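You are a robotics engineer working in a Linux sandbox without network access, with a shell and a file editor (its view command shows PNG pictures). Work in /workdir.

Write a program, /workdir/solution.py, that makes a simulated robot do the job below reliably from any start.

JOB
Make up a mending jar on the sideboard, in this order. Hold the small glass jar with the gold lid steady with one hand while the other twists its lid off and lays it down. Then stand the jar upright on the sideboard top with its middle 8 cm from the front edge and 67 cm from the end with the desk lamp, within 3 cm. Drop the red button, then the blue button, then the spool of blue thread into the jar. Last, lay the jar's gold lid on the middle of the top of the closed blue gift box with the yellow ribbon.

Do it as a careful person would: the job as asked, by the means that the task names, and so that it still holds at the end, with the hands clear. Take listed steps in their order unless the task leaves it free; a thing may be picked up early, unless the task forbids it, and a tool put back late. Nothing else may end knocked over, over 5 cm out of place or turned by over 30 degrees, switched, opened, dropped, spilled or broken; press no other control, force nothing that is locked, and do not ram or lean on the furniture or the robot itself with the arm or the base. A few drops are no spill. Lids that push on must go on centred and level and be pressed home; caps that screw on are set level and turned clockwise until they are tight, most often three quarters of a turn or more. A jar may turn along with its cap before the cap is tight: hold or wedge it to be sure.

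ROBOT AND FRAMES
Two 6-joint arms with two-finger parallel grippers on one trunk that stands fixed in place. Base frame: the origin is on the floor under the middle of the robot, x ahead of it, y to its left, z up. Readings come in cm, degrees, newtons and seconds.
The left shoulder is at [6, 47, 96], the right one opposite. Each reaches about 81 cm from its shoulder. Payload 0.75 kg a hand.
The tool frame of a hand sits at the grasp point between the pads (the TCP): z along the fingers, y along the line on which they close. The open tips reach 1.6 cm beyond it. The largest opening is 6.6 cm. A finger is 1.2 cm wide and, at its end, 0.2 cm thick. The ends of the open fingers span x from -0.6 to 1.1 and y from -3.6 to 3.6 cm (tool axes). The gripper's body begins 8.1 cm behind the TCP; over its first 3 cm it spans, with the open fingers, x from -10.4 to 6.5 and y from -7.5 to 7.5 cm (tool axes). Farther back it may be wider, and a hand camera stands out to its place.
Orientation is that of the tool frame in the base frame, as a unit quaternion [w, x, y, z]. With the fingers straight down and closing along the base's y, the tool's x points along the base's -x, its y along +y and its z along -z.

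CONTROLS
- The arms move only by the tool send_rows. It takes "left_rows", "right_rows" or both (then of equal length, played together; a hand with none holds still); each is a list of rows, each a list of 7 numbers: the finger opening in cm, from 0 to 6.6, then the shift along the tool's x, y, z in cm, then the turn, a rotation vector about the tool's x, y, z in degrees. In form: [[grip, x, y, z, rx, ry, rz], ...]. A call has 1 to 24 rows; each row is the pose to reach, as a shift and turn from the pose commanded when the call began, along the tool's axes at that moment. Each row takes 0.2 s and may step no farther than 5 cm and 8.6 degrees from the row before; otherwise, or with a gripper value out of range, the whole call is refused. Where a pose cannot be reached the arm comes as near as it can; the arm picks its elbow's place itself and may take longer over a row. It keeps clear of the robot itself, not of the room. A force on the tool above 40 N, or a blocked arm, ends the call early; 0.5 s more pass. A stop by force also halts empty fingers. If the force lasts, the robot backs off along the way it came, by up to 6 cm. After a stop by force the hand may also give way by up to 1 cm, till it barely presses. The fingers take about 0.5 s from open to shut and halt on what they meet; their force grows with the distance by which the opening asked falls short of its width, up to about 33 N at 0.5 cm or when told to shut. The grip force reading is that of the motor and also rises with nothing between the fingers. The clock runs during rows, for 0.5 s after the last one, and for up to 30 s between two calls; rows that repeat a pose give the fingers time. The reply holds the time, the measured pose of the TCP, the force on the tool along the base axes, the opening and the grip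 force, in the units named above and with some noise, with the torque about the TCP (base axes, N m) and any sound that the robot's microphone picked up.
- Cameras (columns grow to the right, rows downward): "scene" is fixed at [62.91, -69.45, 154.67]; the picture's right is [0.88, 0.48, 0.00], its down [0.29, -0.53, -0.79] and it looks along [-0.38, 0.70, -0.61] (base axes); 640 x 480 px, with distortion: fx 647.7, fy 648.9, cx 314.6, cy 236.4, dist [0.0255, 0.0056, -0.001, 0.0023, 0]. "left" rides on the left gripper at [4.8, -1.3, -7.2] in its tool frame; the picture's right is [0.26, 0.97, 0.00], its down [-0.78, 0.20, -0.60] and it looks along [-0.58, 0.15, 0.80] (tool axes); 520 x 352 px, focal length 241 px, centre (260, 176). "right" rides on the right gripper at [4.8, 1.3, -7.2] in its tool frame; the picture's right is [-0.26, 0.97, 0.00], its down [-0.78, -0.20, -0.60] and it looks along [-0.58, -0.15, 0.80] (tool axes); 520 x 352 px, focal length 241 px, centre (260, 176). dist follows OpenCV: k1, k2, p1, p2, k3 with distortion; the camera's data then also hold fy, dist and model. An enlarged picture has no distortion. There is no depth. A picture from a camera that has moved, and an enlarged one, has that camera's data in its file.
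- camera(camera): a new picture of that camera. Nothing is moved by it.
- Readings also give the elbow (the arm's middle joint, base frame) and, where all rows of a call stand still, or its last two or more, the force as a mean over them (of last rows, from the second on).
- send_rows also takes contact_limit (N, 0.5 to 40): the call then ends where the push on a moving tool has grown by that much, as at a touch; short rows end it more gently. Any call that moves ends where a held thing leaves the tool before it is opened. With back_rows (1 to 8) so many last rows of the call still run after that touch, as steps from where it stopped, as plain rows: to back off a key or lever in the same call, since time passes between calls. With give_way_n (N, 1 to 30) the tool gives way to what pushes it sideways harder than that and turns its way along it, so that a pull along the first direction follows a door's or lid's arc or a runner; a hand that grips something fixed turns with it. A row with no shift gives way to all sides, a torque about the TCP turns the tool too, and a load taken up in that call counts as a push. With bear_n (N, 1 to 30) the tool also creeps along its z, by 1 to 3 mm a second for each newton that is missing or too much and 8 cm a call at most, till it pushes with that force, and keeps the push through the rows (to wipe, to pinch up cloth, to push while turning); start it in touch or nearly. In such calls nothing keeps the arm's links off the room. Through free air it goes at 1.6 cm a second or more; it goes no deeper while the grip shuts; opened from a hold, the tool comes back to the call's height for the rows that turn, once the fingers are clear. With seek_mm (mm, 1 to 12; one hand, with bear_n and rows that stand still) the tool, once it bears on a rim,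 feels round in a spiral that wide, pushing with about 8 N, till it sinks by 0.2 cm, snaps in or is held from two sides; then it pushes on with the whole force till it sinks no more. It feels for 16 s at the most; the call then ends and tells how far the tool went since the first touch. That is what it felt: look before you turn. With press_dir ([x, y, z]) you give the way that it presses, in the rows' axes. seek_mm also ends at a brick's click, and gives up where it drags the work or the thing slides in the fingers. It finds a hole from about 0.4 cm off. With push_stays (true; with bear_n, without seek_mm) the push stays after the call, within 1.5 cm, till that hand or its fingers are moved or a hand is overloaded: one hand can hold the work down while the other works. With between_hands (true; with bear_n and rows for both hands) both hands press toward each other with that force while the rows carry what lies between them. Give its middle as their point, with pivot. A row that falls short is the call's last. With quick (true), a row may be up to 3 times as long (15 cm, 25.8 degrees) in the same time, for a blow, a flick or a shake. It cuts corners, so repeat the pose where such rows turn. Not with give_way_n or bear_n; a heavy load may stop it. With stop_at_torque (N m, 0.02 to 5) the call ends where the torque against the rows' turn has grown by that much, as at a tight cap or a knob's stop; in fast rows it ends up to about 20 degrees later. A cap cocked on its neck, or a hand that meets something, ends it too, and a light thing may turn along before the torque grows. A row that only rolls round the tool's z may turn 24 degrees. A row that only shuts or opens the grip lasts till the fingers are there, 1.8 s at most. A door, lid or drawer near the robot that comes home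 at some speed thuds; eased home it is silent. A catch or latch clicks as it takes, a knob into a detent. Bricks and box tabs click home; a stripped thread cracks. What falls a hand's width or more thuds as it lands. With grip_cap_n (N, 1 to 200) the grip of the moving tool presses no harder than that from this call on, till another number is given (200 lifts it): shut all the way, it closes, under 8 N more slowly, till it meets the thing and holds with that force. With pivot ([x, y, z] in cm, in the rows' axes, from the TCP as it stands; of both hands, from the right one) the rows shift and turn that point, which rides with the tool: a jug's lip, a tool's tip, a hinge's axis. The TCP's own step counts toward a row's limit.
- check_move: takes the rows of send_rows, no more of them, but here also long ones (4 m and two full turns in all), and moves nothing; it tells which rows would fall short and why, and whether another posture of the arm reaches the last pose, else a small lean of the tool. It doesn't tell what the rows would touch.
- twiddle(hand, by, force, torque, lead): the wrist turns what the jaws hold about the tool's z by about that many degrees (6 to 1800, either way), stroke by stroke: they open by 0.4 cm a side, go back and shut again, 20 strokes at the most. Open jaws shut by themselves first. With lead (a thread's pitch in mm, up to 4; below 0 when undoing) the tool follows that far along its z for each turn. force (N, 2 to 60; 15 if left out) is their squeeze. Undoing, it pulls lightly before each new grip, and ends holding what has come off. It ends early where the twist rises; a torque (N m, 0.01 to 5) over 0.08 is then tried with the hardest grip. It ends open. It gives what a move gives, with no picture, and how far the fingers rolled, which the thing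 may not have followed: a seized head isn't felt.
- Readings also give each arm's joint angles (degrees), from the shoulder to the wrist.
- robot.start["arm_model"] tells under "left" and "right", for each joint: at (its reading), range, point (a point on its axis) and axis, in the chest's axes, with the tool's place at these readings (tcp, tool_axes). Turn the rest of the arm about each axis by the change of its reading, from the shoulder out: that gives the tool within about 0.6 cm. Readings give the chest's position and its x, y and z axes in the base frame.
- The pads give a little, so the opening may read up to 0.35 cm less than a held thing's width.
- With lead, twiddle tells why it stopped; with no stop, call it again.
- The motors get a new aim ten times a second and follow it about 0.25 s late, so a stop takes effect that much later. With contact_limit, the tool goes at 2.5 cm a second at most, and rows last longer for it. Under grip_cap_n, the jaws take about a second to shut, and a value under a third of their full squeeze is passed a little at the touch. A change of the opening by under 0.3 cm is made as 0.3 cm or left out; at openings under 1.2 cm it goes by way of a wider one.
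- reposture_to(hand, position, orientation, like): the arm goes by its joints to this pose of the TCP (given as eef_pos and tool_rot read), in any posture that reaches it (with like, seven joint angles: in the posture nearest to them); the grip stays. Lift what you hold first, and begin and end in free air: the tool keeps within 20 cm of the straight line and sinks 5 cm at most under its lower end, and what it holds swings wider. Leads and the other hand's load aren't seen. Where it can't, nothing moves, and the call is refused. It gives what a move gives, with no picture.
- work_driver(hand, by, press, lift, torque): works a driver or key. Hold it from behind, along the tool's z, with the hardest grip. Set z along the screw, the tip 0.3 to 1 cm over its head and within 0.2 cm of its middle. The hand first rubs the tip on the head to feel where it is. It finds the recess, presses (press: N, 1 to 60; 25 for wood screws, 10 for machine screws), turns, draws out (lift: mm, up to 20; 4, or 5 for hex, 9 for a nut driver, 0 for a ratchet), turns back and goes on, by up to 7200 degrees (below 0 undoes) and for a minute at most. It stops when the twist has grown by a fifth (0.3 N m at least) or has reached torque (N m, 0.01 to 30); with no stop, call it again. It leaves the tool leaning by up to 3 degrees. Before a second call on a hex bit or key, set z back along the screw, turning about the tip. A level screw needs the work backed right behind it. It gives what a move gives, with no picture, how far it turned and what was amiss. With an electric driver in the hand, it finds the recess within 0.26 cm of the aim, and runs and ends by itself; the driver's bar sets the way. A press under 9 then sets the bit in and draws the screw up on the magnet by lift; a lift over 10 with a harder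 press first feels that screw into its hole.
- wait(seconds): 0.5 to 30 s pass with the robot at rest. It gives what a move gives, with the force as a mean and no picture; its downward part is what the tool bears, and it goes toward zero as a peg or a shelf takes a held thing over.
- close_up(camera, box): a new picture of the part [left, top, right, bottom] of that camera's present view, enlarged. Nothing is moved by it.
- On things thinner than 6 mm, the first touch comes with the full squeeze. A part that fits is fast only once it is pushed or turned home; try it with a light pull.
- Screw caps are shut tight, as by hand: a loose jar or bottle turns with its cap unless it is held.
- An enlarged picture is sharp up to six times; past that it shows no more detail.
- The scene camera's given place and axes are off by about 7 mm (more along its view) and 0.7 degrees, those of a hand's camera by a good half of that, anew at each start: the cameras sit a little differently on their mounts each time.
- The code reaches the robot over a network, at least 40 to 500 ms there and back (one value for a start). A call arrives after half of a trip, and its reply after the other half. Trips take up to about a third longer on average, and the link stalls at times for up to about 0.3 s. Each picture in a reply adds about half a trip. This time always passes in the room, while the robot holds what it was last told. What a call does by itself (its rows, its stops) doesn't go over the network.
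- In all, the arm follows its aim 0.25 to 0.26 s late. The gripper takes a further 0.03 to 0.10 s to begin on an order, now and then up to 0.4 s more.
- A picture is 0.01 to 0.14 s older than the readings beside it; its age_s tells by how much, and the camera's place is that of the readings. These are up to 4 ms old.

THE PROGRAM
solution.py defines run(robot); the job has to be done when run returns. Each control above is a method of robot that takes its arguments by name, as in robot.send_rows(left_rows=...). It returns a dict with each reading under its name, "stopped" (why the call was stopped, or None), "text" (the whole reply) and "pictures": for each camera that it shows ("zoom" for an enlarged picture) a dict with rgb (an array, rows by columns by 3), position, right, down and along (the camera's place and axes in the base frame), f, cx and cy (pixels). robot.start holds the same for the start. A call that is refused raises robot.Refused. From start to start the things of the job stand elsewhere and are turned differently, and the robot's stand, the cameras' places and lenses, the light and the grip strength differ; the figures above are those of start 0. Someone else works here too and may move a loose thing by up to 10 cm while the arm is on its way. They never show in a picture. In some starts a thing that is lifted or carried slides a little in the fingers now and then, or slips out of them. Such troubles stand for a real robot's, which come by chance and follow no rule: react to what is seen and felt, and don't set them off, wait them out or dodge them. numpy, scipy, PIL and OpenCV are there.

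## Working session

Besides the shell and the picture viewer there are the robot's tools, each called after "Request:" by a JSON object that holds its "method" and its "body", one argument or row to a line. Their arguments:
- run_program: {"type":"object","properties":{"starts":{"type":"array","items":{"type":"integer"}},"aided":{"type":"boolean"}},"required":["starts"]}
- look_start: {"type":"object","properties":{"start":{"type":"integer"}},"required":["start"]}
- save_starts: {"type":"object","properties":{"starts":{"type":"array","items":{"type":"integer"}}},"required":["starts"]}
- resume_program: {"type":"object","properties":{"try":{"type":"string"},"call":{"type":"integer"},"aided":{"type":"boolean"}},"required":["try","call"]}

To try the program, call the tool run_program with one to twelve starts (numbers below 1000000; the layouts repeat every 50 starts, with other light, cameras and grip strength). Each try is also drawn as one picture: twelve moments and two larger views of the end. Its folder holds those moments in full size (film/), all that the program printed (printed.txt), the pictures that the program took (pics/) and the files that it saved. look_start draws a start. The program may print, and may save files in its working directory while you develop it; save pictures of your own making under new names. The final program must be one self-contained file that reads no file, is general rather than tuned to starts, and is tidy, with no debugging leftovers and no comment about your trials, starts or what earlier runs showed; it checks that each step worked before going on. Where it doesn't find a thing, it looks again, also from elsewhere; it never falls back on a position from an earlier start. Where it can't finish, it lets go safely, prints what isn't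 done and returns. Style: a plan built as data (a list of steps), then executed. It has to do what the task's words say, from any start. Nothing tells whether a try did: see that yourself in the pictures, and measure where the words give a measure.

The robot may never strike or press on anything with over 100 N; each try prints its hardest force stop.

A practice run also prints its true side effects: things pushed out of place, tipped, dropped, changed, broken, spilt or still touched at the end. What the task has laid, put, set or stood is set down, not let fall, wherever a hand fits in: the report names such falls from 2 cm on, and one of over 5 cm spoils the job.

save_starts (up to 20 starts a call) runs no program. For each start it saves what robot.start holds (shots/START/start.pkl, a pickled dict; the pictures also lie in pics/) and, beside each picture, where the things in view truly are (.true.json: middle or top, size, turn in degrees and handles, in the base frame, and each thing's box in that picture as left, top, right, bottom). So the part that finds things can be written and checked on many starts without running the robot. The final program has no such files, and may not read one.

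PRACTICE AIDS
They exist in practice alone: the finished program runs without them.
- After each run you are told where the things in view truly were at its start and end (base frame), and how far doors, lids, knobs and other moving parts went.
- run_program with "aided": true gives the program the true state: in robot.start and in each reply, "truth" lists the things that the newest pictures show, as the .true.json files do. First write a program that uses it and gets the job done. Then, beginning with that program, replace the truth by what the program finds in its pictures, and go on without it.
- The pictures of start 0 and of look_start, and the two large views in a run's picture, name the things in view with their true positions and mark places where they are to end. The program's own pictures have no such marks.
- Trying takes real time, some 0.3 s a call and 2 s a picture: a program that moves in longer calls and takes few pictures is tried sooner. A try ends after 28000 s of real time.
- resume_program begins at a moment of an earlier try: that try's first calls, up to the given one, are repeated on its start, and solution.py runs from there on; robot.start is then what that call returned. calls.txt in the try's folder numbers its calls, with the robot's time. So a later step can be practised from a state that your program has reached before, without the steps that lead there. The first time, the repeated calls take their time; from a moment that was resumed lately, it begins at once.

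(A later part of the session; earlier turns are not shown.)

View /workdir/dev/m.png

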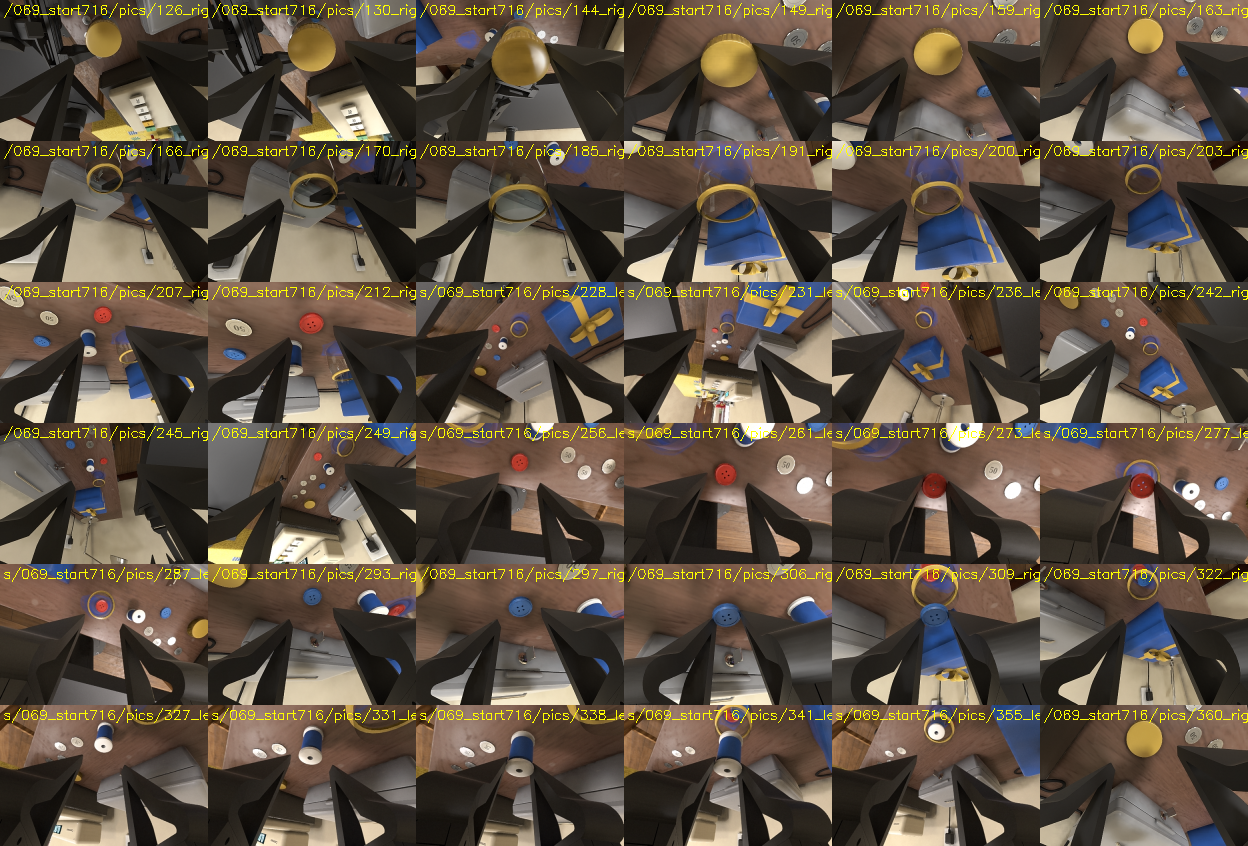

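View /workdir/runs/069_start716/film.png

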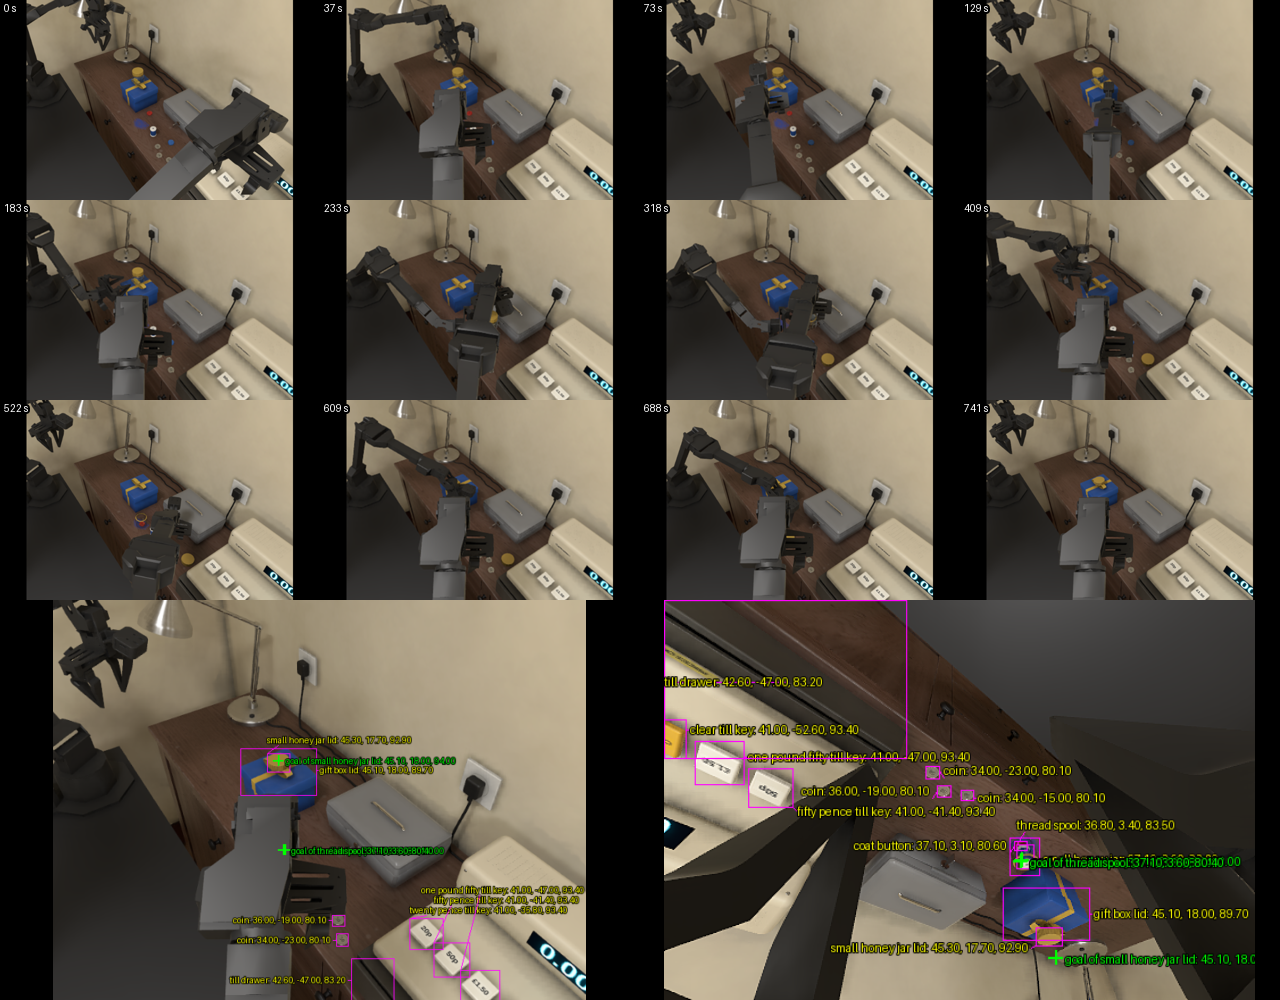

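Request:
{"method": "run_program", "body": {
  "starts": [798,791,700,704,708,711,721,723,729,732,737,746]
}}

```text
start 798: the program ran to its end; ended at 498 s after 305 calls; force stops 0; side effects: none; picture: runs/070_start798/film.png
truly, at the start (base frame, cm): small honey jar middle [45.0, 8.0, 95.5], turned -90.0 degrees; sideboard top top [49.8, -9.0, 80.0], turned -90.0 degrees; coat button middle [39.9, -11.8, 80.2], turned 53.0 degrees; jar small top [45.0, 8.0, 92.7], turned -90.0 degrees; coat button middle [50.0, -2.1, 80.2], turned -150.0 degrees; thread spool middle [30.4, -10.8, 82.1], turned -123.0 degrees; small honey jar lid middle [45.0, 8.0, 98.2], turned -90.0 degrees; gift box lid middle [45.0, 8.0, 89.7], turned -90.0 degrees; gift box middle [45.0, 8.0, 84.8], turned -90.0 degrees; coin middle [36.0, -21.0, 80.1], turned -90.0 degrees; coin middle [34.0, -25.0, 80.1], turned -90.0 degrees; cash box key middle [48.9, -18.1, 83.6], turned to 0.0 degrees (shut 0.0, open 90.0); coin middle [36.0, -29.0, 80.1], turned -90.0 degrees; coin middle [34.0, -33.0, 80.1], turned -90.0 degrees; twenty pence till key middle [41.0, -45.8, 93.4], slid to -0.0 (shut 0.0, open 0.4); cash box lid middle [57.7, -18.0, 87.6], turned to -0.0 degrees (shut 0.0, open 105.0)
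truly, at the end (base frame, cm): small honey jar middle [36.5, -5.3, 83.2], turned -119.0 degrees; sideboard top top [49.8, -9.0, 80.0], turned -90.0 degrees; coat button middle [36.4, -5.3, 80.6], turned 13.0 degrees; jar small top [36.5, -5.3, 80.4], turned -119.0 degrees; thread spool middle [36.4, -5.4, 83.5], turned -123.0 degrees; small honey jar lid middle [45.3, 7.9, 92.9], turned -129.0 degrees; gift box lid middle [45.0, 8.0, 89.7], turned -90.0 degrees; twenty pence till key middle [41.0, -45.8, 93.4], slid to -0.0 (shut 0.0, open 0.4); fifty pence till key middle [41.0, -51.4, 93.4], slid to -0.0 (shut 0.0, open 0.4); coin middle [34.0, -33.0, 80.1], turned -90.0 degrees; coin middle [34.0, -25.0, 80.1], turned -90.0 degrees; coin middle [36.0, -29.0, 80.1], turned -90.0 degrees; one pound fifty till key middle [41.0, -57.0, 93.4], slid to -0.0 (shut 0.0, open 0.4); coin middle [36.0, -21.0, 80.1], turned -90.0 degrees; clear till key middle [41.0, -62.6, 93.4], slid to -0.0 (shut 0.0, open 0.4)
truly, parts that move: cash box key turns from 0 (shut) to 90 (open) degrees: 0 at the start, 0 to 0 on the way, 0 at the end; twenty pence till key slides from 0 (shut) to 4 (open) mm: -0 at the start, -0 to -0 on the way, -0 at the end; cash box lid turns from 0 (shut) to 105 (open) degrees: -0 at the start, -0 to -0 on the way, -0 at the end; fifty pence till key slides from 0 (shut) to 4 (open) mm: -0 at the start, -0 to -0 on the way, -0 at the end; one pound fifty till key slides from 0 (shut) to 4 (open) mm: -0 at the start, -0 to -0 on the way, -0 at the end; clear till key slides from 0 (shut) to 4 (open) mm: -0 at the start, -0 to -0 on the way, -0 at the end; desk lamp switch slides from 0 (shut) to 2 (open) mm: -0 at the start, -0 to -0 on the way, -0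 at the end; top sideboard drawer slides from 0 (shut) to 308 (open) mm: 0 at the start, 0 to 0 on the way, 0 at the end
drop the blue button into the jar: no hand can get at the blue button
drop the blue button into the jar: no hand can get at the blue button

start 791: the program ran to its end; ended at 723 s after 371 calls; force stops 0; side effects: none; picture: runs/070_start791/film.png
truly, at the start (base frame, cm): small honey jar middle [50.0, 8.0, 95.5], turned -90.0 degrees; sideboard top top [54.8, -9.0, 80.0], turned -90.0 degrees; coat button middle [60.0, 4.3, 80.2], turned 27.0 degrees; coat button middle [35.7, -5.4, 80.2], turned -150.0 degrees; thread spool middle [49.0, -14.1, 82.1], turned 169.0 degrees; small honey jar lid middle [50.0, 8.0, 98.2], turned -90.0 degrees; gift box lid middle [50.0, 8.0, 89.7], turned -90.0 degrees; gift box middle [50.0, 8.0, 84.8], turned -90.0 degrees; coin middle [41.0, -21.0, 80.1], turned -90.0 degrees; coin middle [39.0, -25.0, 80.1], turned -90.0 degrees; coin middle [41.0, -29.0, 80.1], turned -90.0 degrees; cash box key middle [53.9, -18.1, 83.6], turned to 0.0 degrees (shut 0.0, open 90.0); coin middle [39.0, -33.0, 80.1], turned -90.0 degrees
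truly, at the end (base frame, cm): small honey jar middle [43.1, -6.4, 83.2], turned -111.0 degrees; sideboard top top [54.8, -9.0, 80.0], turned -90.0 degrees; coat button middle [43.3, -6.2, 81.8], turned 22.0 degrees; jar small top [43.1, -6.4, 80.4], turned -111.0 degrees; thread spool middle [44.0, -5.9, 85.7], turned -140.0 degrees; small honey jar lid middle [50.2, 7.8, 92.9], turned 99.0 degrees; gift box lid middle [50.1, 7.8, 89.7], turned -91.0 degrees; twenty pence till key middle [46.0, -45.8, 93.4], slid to -0.0 (shut 0.0, open 0.4); fifty pence till key middle [46.0, -51.4, 93.4], slid to -0.0 (shut 0.0, open 0.4); coin middle [39.0, -33.0, 80.1], turned -90.0 degrees; coin middle [39.0, -25.0, 80.1], turned -90.0 degrees; coin middle [41.0, -29.0, 80.1], turned -90.0 degrees; one pound fifty till key middle [46.0, -57.0, 93.4], slid to -0.0 (shut 0.0, open 0.4); coin middle [41.0, -21.0, 80.1], turned -90.0 degrees
truly, parts that move: cash box key turns from 0 (shut) to 90 (open) degrees: 0 at the start, 0 to 0 on the way, 0 at the end; twenty pence till key slides from 0 (shut) to 4 (open) mm: -0 at the start, -0 to -0 on the way, -0 at the end; fifty pence till key slides from 0 (shut) to 4 (open) mm: -0 at the start, -0 to -0 on the way, -0 at the end; one pound fifty till key slides from 0 (shut) to 4 (open) mm: -0 at the start, -0 to -0 on the way, -0 at the end; desk lamp switch slides from 0 (shut) to 2 (open) mm: -0 at the start, -0 to -0 on the way, -0 at the end; cash box lid turns from 0 (shut) to 105 (open) degrees: -0 at the start, -0 to -0 on the way, -0 at the end; top sideboard drawer slides from 0 (shut) to 308 (open) mm: 0 at the start, 0 to 0 on the way, 0 at the end; till drawer slides from 0 (shut) to 150 (open) mm: 0 at the start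, 0 to 0 on the way, 0 at the end
drop the red button into the jar: no hand can get at the red button
drop the red button into the jar: no hand can get at the red button
drop the red button into the jar: no hand can get at the red button
lay the lid on the gift box: the lid is not on the middle of the box
lay the lid on the gift box: the lid has been moved

start 700: the program ran to its end; ended at 469 s after 287 calls; force stops 0; side effects: none; picture: runs/070_start700/film.png
truly, at the start (base frame, cm): small honey jar middle [50.0, 13.0, 95.5], turned -90.0 degrees; sideboard top top [54.8, -4.0, 80.0], turned -90.0 degrees; coat button middle [35.6, -0.2, 80.2], turned 148.0 degrees; jar small top [50.0, 13.0, 92.7], turned -90.0 degrees; coat button middle [41.6, -7.3, 80.2], turned 0.0 degrees; thread spool middle [45.6, -16.4, 82.1], turned 152.0 degrees; small honey jar lid middle [50.0, 13.0, 98.2], turned -90.0 degrees; gift box lid middle [50.0, 13.0, 89.7], turned -90.0 degrees; fifty pence till key middle [46.0, -46.4, 93.4], slid to -0.0 (shut 0.0, open 0.4); one pound fifty till key middle [46.0, -52.0, 93.4], slid to -0.0 (shut 0.0, open 0.4); twenty pence till key middle [46.0, -40.8, 93.4], slid to -0.0 (shut 0.0, open 0.4); clear till key middle [46.0, -57.6, 93.4], slid to -0.0 (shut 0.0, open 0.4); cash till key middle [46.0, -63.2, 93.4], slid to -0.0 (shut 0.0, open 0.4); shop till middle [53.0, -52.0, 90.2], turned -90.0 degrees; till drawer middle [47.6, -52.0, 83.2], slid to 0.0 (shut 0.0, open 15.0); gift box middle [50.0, 13.0, 84.8], turned -90.0 degrees
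truly, at the end (base frame, cm): small honey jar middle [41.9, -1.4, 83.2], turned -65.0 degrees; sideboard top top [54.8, -4.0, 80.0], turned -90.0 degrees; coat button middle [42.1, -1.4, 80.6], turned 144.0 degrees; jar small top [41.9, -1.4, 80.4], turned -65.0 degrees; thread spool middle [42.4, -1.1, 83.5], turned 156.0 degrees; small honey jar lid middle [50.1, 12.6, 92.9], turned 73.0 degrees; gift box lid middle [50.0, 13.0, 89.7], turned -90.0 degrees; twenty pence till key middle [46.0, -40.8, 93.4], slid to -0.0 (shut 0.0, open 0.4); fifty pence till key middle [46.0, -46.4, 93.4], slid to -0.0 (shut 0.0, open 0.4); one pound fifty till key middle [46.0, -52.0, 93.4], slid to -0.0 (shut 0.0, open 0.4); coin middle [39.0, -28.0, 80.1], turned -90.0 degrees; coin middle [39.0, -20.0, 80.1], turned -90.0 degrees; coin middle [41.0, -24.0, 80.1], turned -90.0 degrees; clear till key middle [46.0, -57.6, 93.4], slid to -0.0 (shut 0.0, open 0.4)
truly, parts that move: fifty pence till key slides from 0 (shut) to 4 (open) mm: -0 at the start, -0 to -0 on the way, -0 at the end; one pound fifty till key slides from 0 (shut) to 4 (open) mm: -0 at the start, -0 to -0 on the way, -0 at the end; twenty pence till key slides from 0 (shut) to 4 (open) mm: -0 at the start, -0 to -0 on the way, -0 at the end; clear till key slides from 0 (shut) to 4 (open) mm: -0 at the start, -0 to -0 on the way, -0 at the end; cash till key slides from 0 (shut) to 4 (open) mm: -0 at the start, -0 to -0 on the way, -0 at the end; till drawer slides from 0 (shut) to 150 (open) mm: 0 at the start, 0 to 0 on the way, 0 at the end; desk lamp switch slides from 0 (shut) to 2 (open) mm: -0 at the start, -0 to -0 on the way, -0 at the end; cash box key turns from 0 (shut) to 90 (open) degrees: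 0 at the start, 0 to 0 on the way, 0 at the end

start 704: the program ran to its end; ended at 450 s after 282 calls; force stops 0; side effects: none; picture: runs/070_start704/film.png
truly, at the start (base frame, cm): small honey jar middle [45.0, 13.0, 95.5], turned -90.0 degrees; sideboard top top [49.8, -4.0, 80.0], turned -90.0 degrees; coat button middle [31.3, 3.2, 80.2], turned -173.0 degrees; jar small top [45.0, 13.0, 92.7], turned -90.0 degrees; coat button middle [39.9, -15.9, 80.2], turned 98.0 degrees; thread spool middle [33.3, -11.3, 82.1], turned 11.0 degrees; small honey jar lid middle [45.0, 13.0, 98.2], turned -90.0 degrees; gift box lid middle [45.0, 13.0, 89.7], turned -90.0 degrees; fifty pence till key middle [41.0, -46.4, 93.4], slid to -0.0 (shut 0.0, open 0.4); one pound fifty till key middle [41.0, -52.0, 93.4], slid to -0.0 (shut 0.0, open 0.4); twenty pence till key middle [41.0, -40.8, 93.4], slid to -0.0 (shut 0.0, open 0.4); clear till key middle [41.0, -57.6, 93.4], slid to -0.0 (shut 0.0, open 0.4); cash till key middle [41.0, -63.2, 93.4], slid to -0.0 (shut 0.0, open 0.4); shop till middle [48.0, -52.0, 90.2], turned -90.0 degrees; till drawer middle [42.6, -52.0, 83.2], slid to 0.0 (shut 0.0, open 15.0); gift box middle [45.0, 13.0, 84.8], turned -90.0 degrees
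truly, at the end (base frame, cm): small honey jar middle [37.1, -1.0, 83.2], turned -125.0 degrees; sideboard top top [49.8, -4.0, 80.0], turned -90.0 degrees; coat button middle [37.1, -0.9, 80.6], turned 177.0 degrees; jar small top [37.1, -1.0, 80.4], turned -125.0 degrees; coat button middle [37.0, -1.5, 81.1], turned 107.0 degrees; thread spool middle [37.2, -1.1, 83.5], turned 11.0 degrees; small honey jar lid middle [45.1, 13.3, 92.9], turned 126.0 degrees; gift box lid middle [45.1, 13.1, 89.7], turned -90.0 degrees; twenty pence till key middle [41.0, -40.8, 93.4], slid to -0.0 (shut 0.0, open 0.4); fifty pence till key middle [41.0, -46.4, 93.4], slid to -0.0 (shut 0.0, open 0.4); one pound fifty till key middle [41.0, -52.0, 93.4], slid to -0.0 (shut 0.0, open 0.4); coin middle [34.0, -28.0, 80.1], turned -90.0 degrees; coin middle [36.0, -24.0, 80.1], turned -90.0 degrees; coin middle [34.0, -20.0, 80.1], turned -90.0 degrees; coin middle [36.0, -16.0, 80.1], turned -90.0 degrees; till drawer middle [42.6, -52.0, 83.2], slid to 0.0 (shut 0.0, open 15.0)
truly, parts that move: fifty pence till key slides from 0 (shut) to 4 (open) mm: -0 at the start, -0 to -0 on the way, -0 at the end; one pound fifty till key slides from 0 (shut) to 4 (open) mm: -0 at the start, -0 to -0 on the way, -0 at the end; twenty pence till key slides from 0 (shut) to 4 (open) mm: -0 at the start, -0 to -0 on the way, -0 at the end; clear till key slides from 0 (shut) to 4 (open) mm: -0 at the start, -0 to -0 on the way, -0 at the end; cash till key slides from 0 (shut) to 4 (open) mm: -0 at the start, -0 to -0 on the way, -0 at the end; till drawer slides from 0 (shut) to 150 (open) mm: 0 at the start, 0 to 0 on the way, 0 at the end; desk lamp switch slides from 0 (shut) to 2 (open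) mm: -0 at the start, -0 to -0 on the way, -0 at the end; cash box key turns from 0 (shut) to 90 (open) degrees: 0 at the start, 0 to 0 on the way, 0 at the end
hold the jar steady: the closed jar has slid in the fingers

start 708: the program ran to its end; ended at 472 s after 299 calls; force stops 0; side effects: none; picture: runs/070_start708/film.png
truly, at the start (base frame, cm): small honey jar middle [40.0, 13.0, 95.5], turned -90.0 degrees; sideboard top top [44.8, -4.0, 80.0], turned -90.0 degrees; coat button middle [37.4, 1.1, 80.2], turned -92.0 degrees; jar small top [40.0, 13.0, 92.7], turned -90.0 degrees; coat button middle [36.7, -20.4, 80.2], turned -135.0 degrees; thread spool middle [39.0, -8.7, 82.1], turned -64.0 degrees; small honey jar lid middle [40.0, 13.0, 98.2], turned -90.0 degrees; gift box lid middle [40.0, 13.0, 89.7], turned -90.0 degrees; fifty pence till key middle [36.0, -46.4, 93.4], slid to -0.0 (shut 0.0, open 0.4); one pound fifty till key middle [36.0, -52.0, 93.4], slid to -0.0 (shut 0.0, open 0.4); twenty pence till key middle [36.0, -40.8, 93.4], slid to -0.0 (shut 0.0, open 0.4); clear till key middle [36.0, -57.6, 93.4], slid to -0.0 (shut 0.0, open 0.4); cash till key middle [36.0, -63.2, 93.4], slid to -0.0 (shut 0.0, open 0.4); shop till middle [43.0, -52.0, 90.2], turned -90.0 degrees; till drawer middle [37.6, -52.0, 83.2], slid to 0.0 (shut 0.0, open 15.0); gift box middle [40.0, 13.0, 84.8], turned -90.0 degrees
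truly, at the end (base frame, cm): small honey jar middle [31.9, -1.0, 83.2], turned -102.0 degrees; sideboard top top [44.8, -4.0, 80.0], turned -90.0 degrees; coat button middle [32.0, -0.9, 80.6], turned -122.0 degrees; jar small top [31.9, -1.0, 80.4], turned -102.0 degrees; coat button middle [31.4, -1.3, 81.1], turned -107.0 degrees; thread spool middle [32.0, -1.0, 83.5], turned -24.0 degrees; small honey jar lid middle [39.9, 13.2, 92.9], turned 150.0 degrees; gift box lid middle [40.0, 13.0, 89.7], turned -90.0 degrees; twenty pence till key middle [36.0, -40.8, 93.4], slid to -0.0 (shut 0.0, open 0.4); fifty pence till key middle [36.0, -46.4, 93.4], slid to -0.0 (shut 0.0, open 0.4); one pound fifty till key middle [36.0, -52.0, 93.4], slid to -0.0 (shut 0.0, open 0.4); coin middle [29.0, -28.0, 80.1], turned -90.0 degrees; coin middle [31.0, -24.0, 80.1], turned -90.0 degrees; coin middle [29.0, -20.0, 80.1], turned -90.0 degrees; coin middle [31.0, -16.0, 80.1], turned -90.0 degrees; till drawer middle [37.6, -52.0, 83.2], slid to 0.0 (shut 0.0, open 15.0)
truly, parts that move: fifty pence till key slides from 0 (shut) to 4 (open) mm: -0 at the start, -0 to -0 on the way, -0 at the end; one pound fifty till key slides from 0 (shut) to 4 (open) mm: -0 at the start, -0 to -0 on the way, -0 at the end; twenty pence till key slides from 0 (shut) to 4 (open) mm: -0 at the start, -0 to -0 on the way, -0 at the end; clear till key slides from 0 (shut) to 4 (open) mm: -0 at the start, -0 to -0 on the way, -0 at the end; cash till key slides from 0 (shut) to 4 (open) mm: -0 at the start, -0 to -0 on the way, -0 at the end; till drawer slides from 0 (shut) to 150 (open) mm: 0 at the start, 0 to 0 on the way, 0 at the end; desk lamp switch slides from 0 (shut) to 2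 (open) mm: -0 at the start, -0 to -0 on the way, -0 at the end; cash box key turns from 0 (shut) to 90 (open) degrees: 0 at the start, 0 to 0 on the way, 0 at the end

start 711: the program ran to its end; ended at 387 s after 241 calls; force stops 0; side effects: none; picture: runs/070_start711/film.png
truly, at the start (base frame, cm): small honey jar middle [45.0, 13.0, 95.5], turned -90.0 degrees; coat button middle [42.9, -12.1, 80.2], turned 44.0 degrees; jar small top [45.0, 13.0, 92.7], turned -90.0 degrees; coat button middle [33.6, -8.9, 80.2], turned 164.0 degrees; thread spool middle [43.2, -19.1, 82.1], turned 133.0 degrees; small honey jar lid middle [45.0, 13.0, 98.2], turned -90.0 degrees; gift box lid middle [45.0, 13.0, 89.7], turned -90.0 degrees; fifty pence till key middle [41.0, -46.4, 93.4], slid to -0.0 (shut 0.0, open 0.4); one pound fifty till key middle [41.0, -52.0, 93.4], slid to -0.0 (shut 0.0, open 0.4); twenty pence till key middle [41.0, -40.8, 93.4], slid to -0.0 (shut 0.0, open 0.4); clear till key middle [41.0, -57.6, 93.4], slid to -0.0 (shut 0.0, open 0.4); shop till middle [48.0, -52.0, 90.2], turned -90.0 degrees; till drawer middle [42.6, -52.0, 83.2], slid to 0.0 (shut 0.0, open 15.0); gift box middle [45.0, 13.0, 84.8], turned -90.0 degrees; coin middle [34.0, -28.0, 80.1], turned -90.0 degrees; coin middle [36.0, -24.0, 80.1], turned -90.0 degrees
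truly, at the end (base frame, cm): small honey jar middle [37.0, -1.7, 83.2], turned -59.0 degrees; sideboard top top [49.8, -4.0, 80.0], turned -90.0 degrees; coat button middle [37.3, -1.7, 80.6], turned 94.0 degrees; jar small top [37.0, -1.7, 80.4], turned -59.0 degrees; coat button middle [36.7, -2.0, 81.1], turned 167.0 degrees; thread spool middle [36.6, -2.0, 83.5], turned 147.0 degrees; small honey jar lid middle [45.2, 13.2, 92.9], turned -165.0 degrees; gift box lid middle [45.1, 13.1, 89.7], turned -90.0 degrees; twenty pence till key middle [41.0, -40.8, 93.4], slid to -0.0 (shut 0.0, open 0.4); fifty pence till key middle [41.0, -46.4, 93.4], slid to -0.0 (shut 0.0, open 0.4); one pound fifty till key middle [41.0, -52.0, 93.4], slid to -0.0 (shut 0.0, open 0.4); coin middle [34.0, -28.0, 80.1], turned -90.0 degrees; coin middle [36.0, -24.0, 80.1], turned -90.0 degrees; coin middle [34.0, -20.0, 80.1], turned -90.0 degrees; clear till key middle [41.0, -57.6, 93.4], slid to -0.0 (shut 0.0, open 0.4); coin middle [36.0, -16.0, 80.1], turned -90.0 degrees
truly, parts that move: fifty pence till key slides from 0 (shut) to 4 (open) mm: -0 at the start, -0 to -0 on the way, -0 at the end; one pound fifty till key slides from 0 (shut) to 4 (open) mm: -0 at the start, -0 to -0 on the way, -0 at the end; twenty pence till key slides from 0 (shut) to 4 (open) mm: -0 at the start, -0 to -0 on the way, -0 at the end; clear till key slides from 0 (shut) to 4 (open) mm: -0 at the start, -0 to -0 on the way, -0 at the end; till drawer slides from 0 (shut) to 150 (open) mm: 0 at the start, 0 to 0 on the way, 0 at the end; desk lamp switch slides from 0 (shut) to 2 (open) mm: -0 at the start, -0 to -0 on the way, -0 at the end; cash box key turns from 0 (shut) to 90 (open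) degrees: 0 at the start, 0 to 0 on the way, 0 at the end; cash box lid turns from 0 (shut) to 105 (open) degrees: -0 at the start, -0 to -0 on the way, -0 at the end

start 721: the program ran to its end; ended at 444 s after 286 calls; force stops 0; side effects: none; picture: runs/070_start721/film.png
truly, at the start (base frame, cm): small honey jar middle [45.0, 13.0, 95.5], turned -90.0 degrees; sideboard top top [49.8, -4.0, 80.0], turned -90.0 degrees; coat button middle [30.1, 1.3, 80.2], turned -7.0 degrees; jar small top [45.0, 13.0, 92.7], turned -90.0 degrees; coat button middle [45.3, -13.6, 80.2], turned -94.0 degrees; thread spool middle [43.2, -7.5, 82.1], turned 174.0 degrees; small honey jar lid middle [45.0, 13.0, 98.2], turned -90.0 degrees; gift box lid middle [45.0, 13.0, 89.7], turned -90.0 degrees; fifty pence till key middle [41.0, -46.4, 93.4], slid to -0.0 (shut 0.0, open 0.4); one pound fifty till key middle [41.0, -52.0, 93.4], slid to -0.0 (shut 0.0, open 0.4); twenty pence till key middle [41.0, -40.8, 93.4], slid to -0.0 (shut 0.0, open 0.4); clear till key middle [41.0, -57.6, 93.4], slid to -0.0 (shut 0.0, open 0.4); cash till key middle [41.0, -63.2, 93.4], slid to -0.0 (shut 0.0, open 0.4); shop till middle [48.0, -52.0, 90.2], turned -90.0 degrees; till drawer middle [42.6, -52.0, 83.2], slid to 0.0 (shut 0.0, open 15.0); gift box middle [45.0, 13.0, 84.8], turned -90.0 degrees
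truly, at the end (base frame, cm): small honey jar middle [37.2, -1.1, 83.2], turned -113.0 degrees; sideboard top top [49.8, -4.0, 80.0], turned -90.0 degrees; coat button middle [37.0, -1.5, 80.6], turned -116.0 degrees; jar small top [37.2, -1.1, 80.4], turned -113.0 degrees; coat button middle [37.2, -1.3, 81.1], turned -74.0 degrees; thread spool middle [36.8, -1.3, 83.5], turned -179.0 degrees; small honey jar lid middle [45.3, 12.8, 92.9], turned 69.0 degrees; gift box lid middle [45.0, 12.9, 89.7], turned -90.0 degrees; twenty pence till key middle [41.0, -40.8, 93.4], slid to -0.0 (shut 0.0, open 0.4); fifty pence till key middle [41.0, -46.4, 93.4], slid to -0.0 (shut 0.0, open 0.4); one pound fifty till key middle [41.0, -52.0, 93.4], slid to -0.0 (shut 0.0, open 0.4); coin middle [34.0, -28.0, 80.1], turned -90.0 degrees; coin middle [36.0, -24.0, 80.1], turned -90.0 degrees; coin middle [34.0, -20.0, 80.1], turned -90.0 degrees; clear till key middle [41.0, -57.6, 93.4], slid to -0.0 (shut 0.0, open 0.4); coin middle [36.0, -16.0, 80.1], turned -90.0 degrees
truly, parts that move: fifty pence till key slides from 0 (shut) to 4 (open) mm: -0 at the start, -0 to -0 on the way, -0 at the end; one pound fifty till key slides from 0 (shut) to 4 (open) mm: -0 at the start, -0 to -0 on the way, -0 at the end; twenty pence till key slides from 0 (shut) to 4 (open) mm: -0 at the start, -0 to -0 on the way, -0 at the end; clear till key slides from 0 (shut) to 4 (open) mm: -0 at the start, -0 to -0 on the way, -0 at the end; cash till key slides from 0 (shut) to 4 (open) mm: -0 at the start, -0 to -0 on the way, -0 at the end; till drawer slides from 0 (shut) to 150 (open) mm: 0 at the start, 0 to 0 on the way, 0 at the end; desk lamp switch slides from 0 (shut) to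 2 (open) mm: -0 at the start, -0 to -0 on the way, -0 at the end; cash box key turns from 0 (shut) to 90 (open) degrees: 0 at the start, 0 to 0 on the way, 0 at the end

start 723: the program ran to its end; ended at 487 s after 282 calls; force stops 0; side effects: none; picture: runs/070_start723/film.png
truly, at the start (base frame, cm): small honey jar middle [45.0, 13.0, 95.5], turned -90.0 degrees; sideboard top top [49.8, -4.0, 80.0], turned -90.0 degrees; coat button middle [34.5, 7.1, 80.2], turned 177.0 degrees; jar small top [45.0, 13.0, 92.7], turned -90.0 degrees; coat button middle [46.2, -7.1, 80.2], turned 135.0 degrees; thread spool middle [41.2, -12.5, 82.1], turned -25.0 degrees; small honey jar lid middle [45.0, 13.0, 98.2], turned -90.0 degrees; gift box lid middle [45.0, 13.0, 89.7], turned -90.0 degrees; fifty pence till key middle [41.0, -46.4, 93.4], slid to -0.0 (shut 0.0, open 0.4); one pound fifty till key middle [41.0, -52.0, 93.4], slid to -0.0 (shut 0.0, open 0.4); twenty pence till key middle [41.0, -40.8, 93.4], slid to -0.0 (shut 0.0, open 0.4); clear till key middle [41.0, -57.6, 93.4], slid to -0.0 (shut 0.0, open 0.4); shop till middle [48.0, -52.0, 90.2], turned -90.0 degrees; till drawer middle [42.6, -52.0, 83.2], slid to 0.0 (shut 0.0, open 15.0); gift box middle [45.0, 13.0, 84.8], turned -90.0 degrees; coin middle [34.0, -28.0, 80.1], turned -90.0 degrees
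truly, at the end (base frame, cm): small honey jar middle [37.0, -1.4, 83.2], turned -61.0 degrees; sideboard top top [49.8, -4.0, 80.0], turned -90.0 degrees; coat button middle [37.1, -1.4, 80.6], turned 136.0 degrees; jar small top [37.0, -1.4, 80.4], turned -61.0 degrees; coat button middle [37.3, -1.3, 81.1], turned 165.0 degrees; thread spool middle [37.0, -1.4, 83.5], turned -15.0 degrees; small honey jar lid middle [45.0, 12.9, 92.9], turned -150.0 degrees; gift box lid middle [45.0, 13.0, 89.7], turned -90.0 degrees; twenty pence till key middle [41.0, -40.8, 93.4], slid to -0.0 (shut 0.0, open 0.4); fifty pence till key middle [41.0, -46.4, 93.4], slid to -0.0 (shut 0.0, open 0.4); one pound fifty till key middle [41.0, -52.0, 93.4], slid to -0.0 (shut 0.0, open 0.4); coin middle [34.0, -28.0, 80.1], turned -90.0 degrees; coin middle [36.0, -24.0, 80.1], turned -90.0 degrees; coin middle [34.0, -20.0, 80.1], turned -90.0 degrees; clear till key middle [41.0, -57.6, 93.4], slid to -0.0 (shut 0.0, open 0.4); coin middle [36.0, -16.0, 80.1], turned -90.0 degrees
truly, parts that move: fifty pence till key slides from 0 (shut) to 4 (open) mm: -0 at the start, -0 to -0 on the way, -0 at the end; one pound fifty till key slides from 0 (shut) to 4 (open) mm: -0 at the start, -0 to -0 on the way, -0 at the end; twenty pence till key slides from 0 (shut) to 4 (open) mm: -0 at the start, -0 to -0 on the way, -0 at the end; clear till key slides from 0 (shut) to 4 (open) mm: -0 at the start, -0 to -0 on the way, -0 at the end; till drawer slides from 0 (shut) to 150 (open) mm: 0 at the start, 0 to 0 on the way, 0 at the end; cash box key turns from 0 (shut) to 90 (open) degrees: 0 at the start, 0 to 0 on the way, 0 at the end; cash box lid turns from 0 (shut) to 105 (open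) degrees: -0 at the start, -0 to -0 on the way, -0 at the end

start 729: the program ran to its end; ended at 389 s after 254 calls; force stops 0; side effects: none; picture: runs/070_start729/film.png
truly, at the start (base frame, cm): small honey jar middle [45.0, 8.0, 95.5], turned -90.0 degrees; sideboard top top [49.8, -9.0, 80.0], turned -90.0 degrees; coat button middle [35.5, 5.4, 80.2], turned -12.0 degrees; jar small top [45.0, 8.0, 92.7], turned -90.0 degrees; coat button middle [44.5, -23.8, 80.2], turned 39.0 degrees; thread spool middle [33.3, -11.5, 82.1], turned 3.0 degrees; small honey jar lid middle [45.0, 8.0, 98.2], turned -90.0 degrees; gift box lid middle [45.0, 8.0, 89.7], turned -90.0 degrees; gift box middle [45.0, 8.0, 84.8], turned -90.0 degrees; coin middle [36.0, -21.0, 80.1], turned -90.0 degrees; coin middle [34.0, -25.0, 80.1], turned -90.0 degrees; cash box key middle [48.9, -18.1, 83.6], turned to 0.0 degrees (shut 0.0, open 90.0); coin middle [36.0, -29.0, 80.1], turned -90.0 degrees; coin middle [34.0, -33.0, 80.1], turned -90.0 degrees; twenty pence till key middle [41.0, -45.8, 93.4], slid to -0.0 (shut 0.0, open 0.4); cash box lid middle [57.7, -18.0, 87.6], turned to -0.0 degrees (shut 0.0, open 105.0)
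truly, at the end (base frame, cm): small honey jar middle [37.2, -5.6, 83.2], turned -113.0 degrees; sideboard top top [49.8, -9.0, 80.0], turned -90.0 degrees; coat button middle [37.3, -5.8, 80.6], turned -52.0 degrees; jar small top [37.2, -5.6, 80.4], turned -113.0 degrees; coat button middle [37.7, -6.5, 81.1], turned 59.0 degrees; thread spool middle [37.0, -5.6, 83.5], turned 0.0 degrees; small honey jar lid middle [44.9, 8.1, 92.9], turned -120.0 degrees; gift box lid middle [45.0, 8.0, 89.7], turned -90.0 degrees; twenty pence till key middle [41.0, -45.8, 93.4], slid to -0.0 (shut 0.0, open 0.4); fifty pence till key middle [41.0, -51.4, 93.4], slid to -0.0 (shut 0.0, open 0.4); coin middle [34.0, -33.0, 80.1], turned -90.0 degrees; coin middle [34.0, -25.0, 80.1], turned -90.0 degrees; coin middle [36.0, -29.0, 80.1], turned -90.0 degrees; one pound fifty till key middle [41.0, -57.0, 93.4], slid to -0.0 (shut 0.0, open 0.4); coin middle [36.0, -21.0, 80.1], turned -90.0 degrees; clear till key middle [41.0, -62.6, 93.4], slid to -0.0 (shut 0.0, open 0.4)
truly, parts that move: cash box key turns from 0 (shut) to 90 (open) degrees: 0 at the start, 0 to 0 on the way, 0 at the end; twenty pence till key slides from 0 (shut) to 4 (open) mm: -0 at the start, -0 to -0 on the way, -0 at the end; cash box lid turns from 0 (shut) to 105 (open) degrees: -0 at the start, -0 to -0 on the way, -0 at the end; fifty pence till key slides from 0 (shut) to 4 (open) mm: -0 at the start, -0 to -0 on the way, -0 at the end; one pound fifty till key slides from 0 (shut) to 4 (open) mm: -0 at the start, -0 to -0 on the way, -0 at the end; clear till key slides from 0 (shut) to 4 (open) mm: -0 at the start, -0 to -0 on the way, -0 at the end; top sideboard drawer slides from 0 (shut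) to 308 (open) mm: 0 at the start, 0 to 0 on the way, 0 at the end

start 732: the program ran to its end; ended at 437 s after 305 calls; force stops 0; side effects: none; picture: runs/070_start732/film.png
truly, at the start (base frame, cm): small honey jar middle [45.0, 8.0, 95.5], turned -90.0 degrees; sideboard top top [49.8, -9.0, 80.0], turned -90.0 degrees; coat button middle [43.3, -1.8, 80.2], turned -159.0 degrees; jar small top [45.0, 8.0, 92.7], turned -90.0 degrees; coat button middle [42.5, -22.5, 80.2], turned -154.0 degrees; thread spool middle [43.5, -10.1, 82.1], turned -10.0 degrees; small honey jar lid middle [45.0, 8.0, 98.2], turned -90.0 degrees; gift box lid middle [45.0, 8.0, 89.7], turned -90.0 degrees; gift box middle [45.0, 8.0, 84.8], turned -90.0 degrees; coin middle [36.0, -21.0, 80.1], turned -90.0 degrees; coin middle [34.0, -25.0, 80.1], turned -90.0 degrees; cash box key middle [48.9, -18.1, 83.6], turned to 0.0 degrees (shut 0.0, open 90.0); coin middle [36.0, -29.0, 80.1], turned -90.0 degrees; coin middle [34.0, -33.0, 80.1], turned -90.0 degrees; twenty pence till key middle [41.0, -45.8, 93.4], slid to -0.0 (shut 0.0, open 0.4); cash box lid middle [57.8, -18.0, 87.6], turned to -0.0 degrees (shut 0.0, open 105.0)
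truly, at the end (base frame, cm): small honey jar middle [37.0, -6.2, 83.2], turned -120.0 degrees; sideboard top top [49.8, -9.0, 80.0], turned -90.0 degrees; coat button middle [37.0, -6.3, 80.6], turned -178.0 degrees; jar small top [37.0, -6.2, 80.4], turned -120.0 degrees; coat button middle [36.8, -5.4, 81.1], turned -146.0 degrees; thread spool middle [36.9, -6.0, 83.5], turned 30.0 degrees; small honey jar lid middle [45.2, 8.1, 92.9], turned -109.0 degrees; gift box lid middle [45.1, 8.0, 89.7], turned -90.0 degrees; twenty pence till key middle [41.0, -45.8, 93.4], slid to -0.0 (shut 0.0, open 0.4); fifty pence till key middle [41.0, -51.4, 93.4], slid to -0.0 (shut 0.0, open 0.4); coin middle [34.0, -33.0, 80.1], turned -90.0 degrees; coin middle [34.0, -25.0, 80.1], turned -90.0 degrees; coin middle [36.0, -29.0, 80.1], turned -90.0 degrees; coin middle [36.0, -21.0, 80.1], turned -90.0 degrees
truly, parts that move: cash box key turns from 0 (shut) to 90 (open) degrees: 0 at the start, 0 to 0 on the way, 0 at the end; twenty pence till key slides from 0 (shut) to 4 (open) mm: -0 at the start, -0 to -0 on the way, -0 at the end; cash box lid turns from 0 (shut) to 105 (open) degrees: -0 at the start, -0 to -0 on the way, -0 at the end; fifty pence till key slides from 0 (shut) to 4 (open) mm: -0 at the start, -0 to -0 on the way, -0 at the end; one pound fifty till key slides from 0 (shut) to 4 (open) mm: -0 at the start, -0 to -0 on the way, -0 at the end; clear till key slides from 0 (shut) to 4 (open) mm: -0 at the start, -0 to -0 on the way, -0 at the end; desk lamp switch slides from 0 (shut) to 2 (open) mm: -0 at the start, -0 to -0 on the way, -0 at the end; top sideboard drawer slides from 0 (shut) to 308 (open) mm: 0 at the start, 0 to 0 on the way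, 0 at the end

start 737: the program ran to its end; ended at 374 s after 253 calls; force stops 0; side effects: none; picture: runs/070_start737/film.png
truly, at the start (base frame, cm): small honey jar middle [45.0, 13.0, 95.5], turned -90.0 degrees; sideboard top top [49.8, -4.0, 80.0], turned -90.0 degrees; coat button middle [45.8, -10.3, 80.2], turned -46.0 degrees; jar small top [45.0, 13.0, 92.7], turned -90.0 degrees; coat button middle [39.4, -19.6, 80.2], turned -151.0 degrees; thread spool middle [30.8, 0.1, 82.1], turned -158.0 degrees; small honey jar lid middle [45.0, 13.0, 98.2], turned -90.0 degrees; gift box lid middle [45.0, 13.0, 89.7], turned -90.0 degrees; fifty pence till key middle [41.0, -46.4, 93.4], slid to -0.0 (shut 0.0, open 0.4); one pound fifty till key middle [41.0, -52.0, 93.4], slid to -0.0 (shut 0.0, open 0.4); twenty pence till key middle [41.0, -40.8, 93.4], slid to -0.0 (shut 0.0, open 0.4); clear till key middle [41.0, -57.6, 93.4], slid to -0.0 (shut 0.0, open 0.4); cash till key middle [41.0, -63.2, 93.4], slid to -0.0 (shut 0.0, open 0.4); shop till middle [48.0, -52.0, 90.2], turned -90.0 degrees; till drawer middle [42.6, -52.0, 83.2], slid to 0.0 (shut 0.0, open 15.0); gift box middle [45.0, 13.0, 84.8], turned -90.0 degrees
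truly, at the end (base frame, cm): small honey jar middle [38.2, -1.6, 83.2], turned -90.0 degrees; sideboard top top [49.8, -4.0, 80.0], turned -90.0 degrees; coat button middle [38.3, -1.5, 80.6], turned -16.0 degrees; jar small top [38.2, -1.6, 80.4], turned -90.0 degrees; coat button middle [37.3, -1.5, 81.1], turned -120.0 degrees; thread spool middle [38.4, -1.3, 83.5], turned -147.0 degrees; small honey jar lid middle [45.2, 13.1, 92.9], turned 154.0 degrees; gift box lid middle [45.0, 13.0, 89.7], turned -90.0 degrees; twenty pence till key middle [41.0, -40.8, 93.4], slid to -0.0 (shut 0.0, open 0.4); fifty pence till key middle [41.0, -46.4, 93.4], slid to -0.0 (shut 0.0, open 0.4); one pound fifty till key middle [41.0, -52.0, 93.4], slid to -0.0 (shut 0.0, open 0.4); coin middle [34.0, -28.0, 80.1], turned -90.0 degrees; coin middle [36.0, -24.0, 80.1], turned -90.0 degrees; coin middle [34.0, -20.0, 80.1], turned -90.0 degrees; coin middle [36.0, -16.0, 80.1], turned -90.0 degrees
truly, parts that move: fifty pence till key slides from 0 (shut) to 4 (open) mm: -0 at the start, -0 to -0 on the way, -0 at the end; one pound fifty till key slides from 0 (shut) to 4 (open) mm: -0 at the start, -0 to -0 on the way, -0 at the end; twenty pence till key slides from 0 (shut) to 4 (open) mm: -0 at the start, -0 to -0 on the way, -0 at the end; clear till key slides from 0 (shut) to 4 (open) mm: -0 at the start, -0 to -0 on the way, -0 at the end; cash till key slides from 0 (shut) to 4 (open) mm: -0 at the start, -0 to -0 on the way, -0 at the end; till drawer slides from 0 (shut) to 150 (open) mm: 0 at the start, 0 to 0 on the way, 0 at the end; desk lamp switch slides from 0 (shut) to 2 (open) mm: -0 at the start, -0 to -0 on the way, -0 at the end; cash box key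 turns from 0 (shut) to 90 (open) degrees: 0 at the start, 0 to 0 on the way, 0 at the end

start 746: the simulator could not run this start; take another
```

```bash
cd /workdir; cmp solution.py dev/final_v3.py && echo same; cat dev/injar.py; ls | head -50; ls -d */070* 070* 2>/dev/null
```

```text
same
# injar.py RUN x y [RUN x y ...] : crops of the hand pictures taken close over the jar
import sys,glob,json,numpy as np,cv2
sys.path.insert(0,'/workdir/dev');from mont import mont
a=sys.argv[1:];ims=[];lab=[];N=8
for run,x,y in zip(a[::3],a[1::3],a[2::3]):
    p=np.array([float(x),float(y),83.0]);row=[]
    for f in sorted(glob.glob(f'/workdir/runs/{run}/pics/*.png')):
        if 'scene' in f: continue
        j=json.load(open(f[:-4]+'.json'));pos=np.array(j['position']);R=np.array([j['right'],j['down'],j['along']])
        l=R@(p-pos)
        if l[2]<3 or np.linalg.norm(l)>25.5 or np.linalg.norm((p-pos)[:2])>16: continue
        u,v=l[:2]/l[2]*j['f']+[j['cx'],j['cy']]
        im=cv2.copyMakeBorder(cv2.imread(f),200,200,200,200,0);u=int(u)+200;v=int(v)+200
        if not(200<u<720 and 200<v<552): continue
        row.append((im[v-75:v+75,u-75:u+75],run[-2:]+':'+f.split('/')[-1][:5]))
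    row=row[-16:];row+=[(np.zeros((150,150,3),np.uint8),'')]*(16-len(row))
    ims+=[r[0] for r in row];lab+=[r[1] for r in row]
mont(ims,'/workdir/dev/injar.png',8,1.0,lab)
__pycache__
dev
pics
runs
shots
solution.py
src
start0
runs/070_start700
runs/070_start704
runs/070_start708
runs/070_start711
runs/070_start721
runs/070_start723
runs/070_start729
runs/070_start732
runs/070_start737
runs/070_start791
runs/070_start798
```

```bash
cd /workdir; python3 dev/injar.py 070_start798 36.5 -5.3 070_start700 41.9 -1.4 070_start791 43.1 -6.4; ls runs/070_start791; cat runs/070_start791/printed.txt; cat runs/070_start798/printed.txt; cat runs/070_start700/printed.txt
```

```text
calls.txt
film
film.png
pics
printed.txt
solution.py
drop the red button into the jar: no hand can get at the red button
drop the red button into the jar: no hand can get at the red button
drop the red button into the jar: no hand can get at the red button
lay the lid on the gift box: the lid is not on the middle of the box
lay the lid on the gift box: the lid has been moved
drop the blue button into the jar: no hand can get at the blue button
drop the blue button into the jar: no hand can get at the blue button
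```

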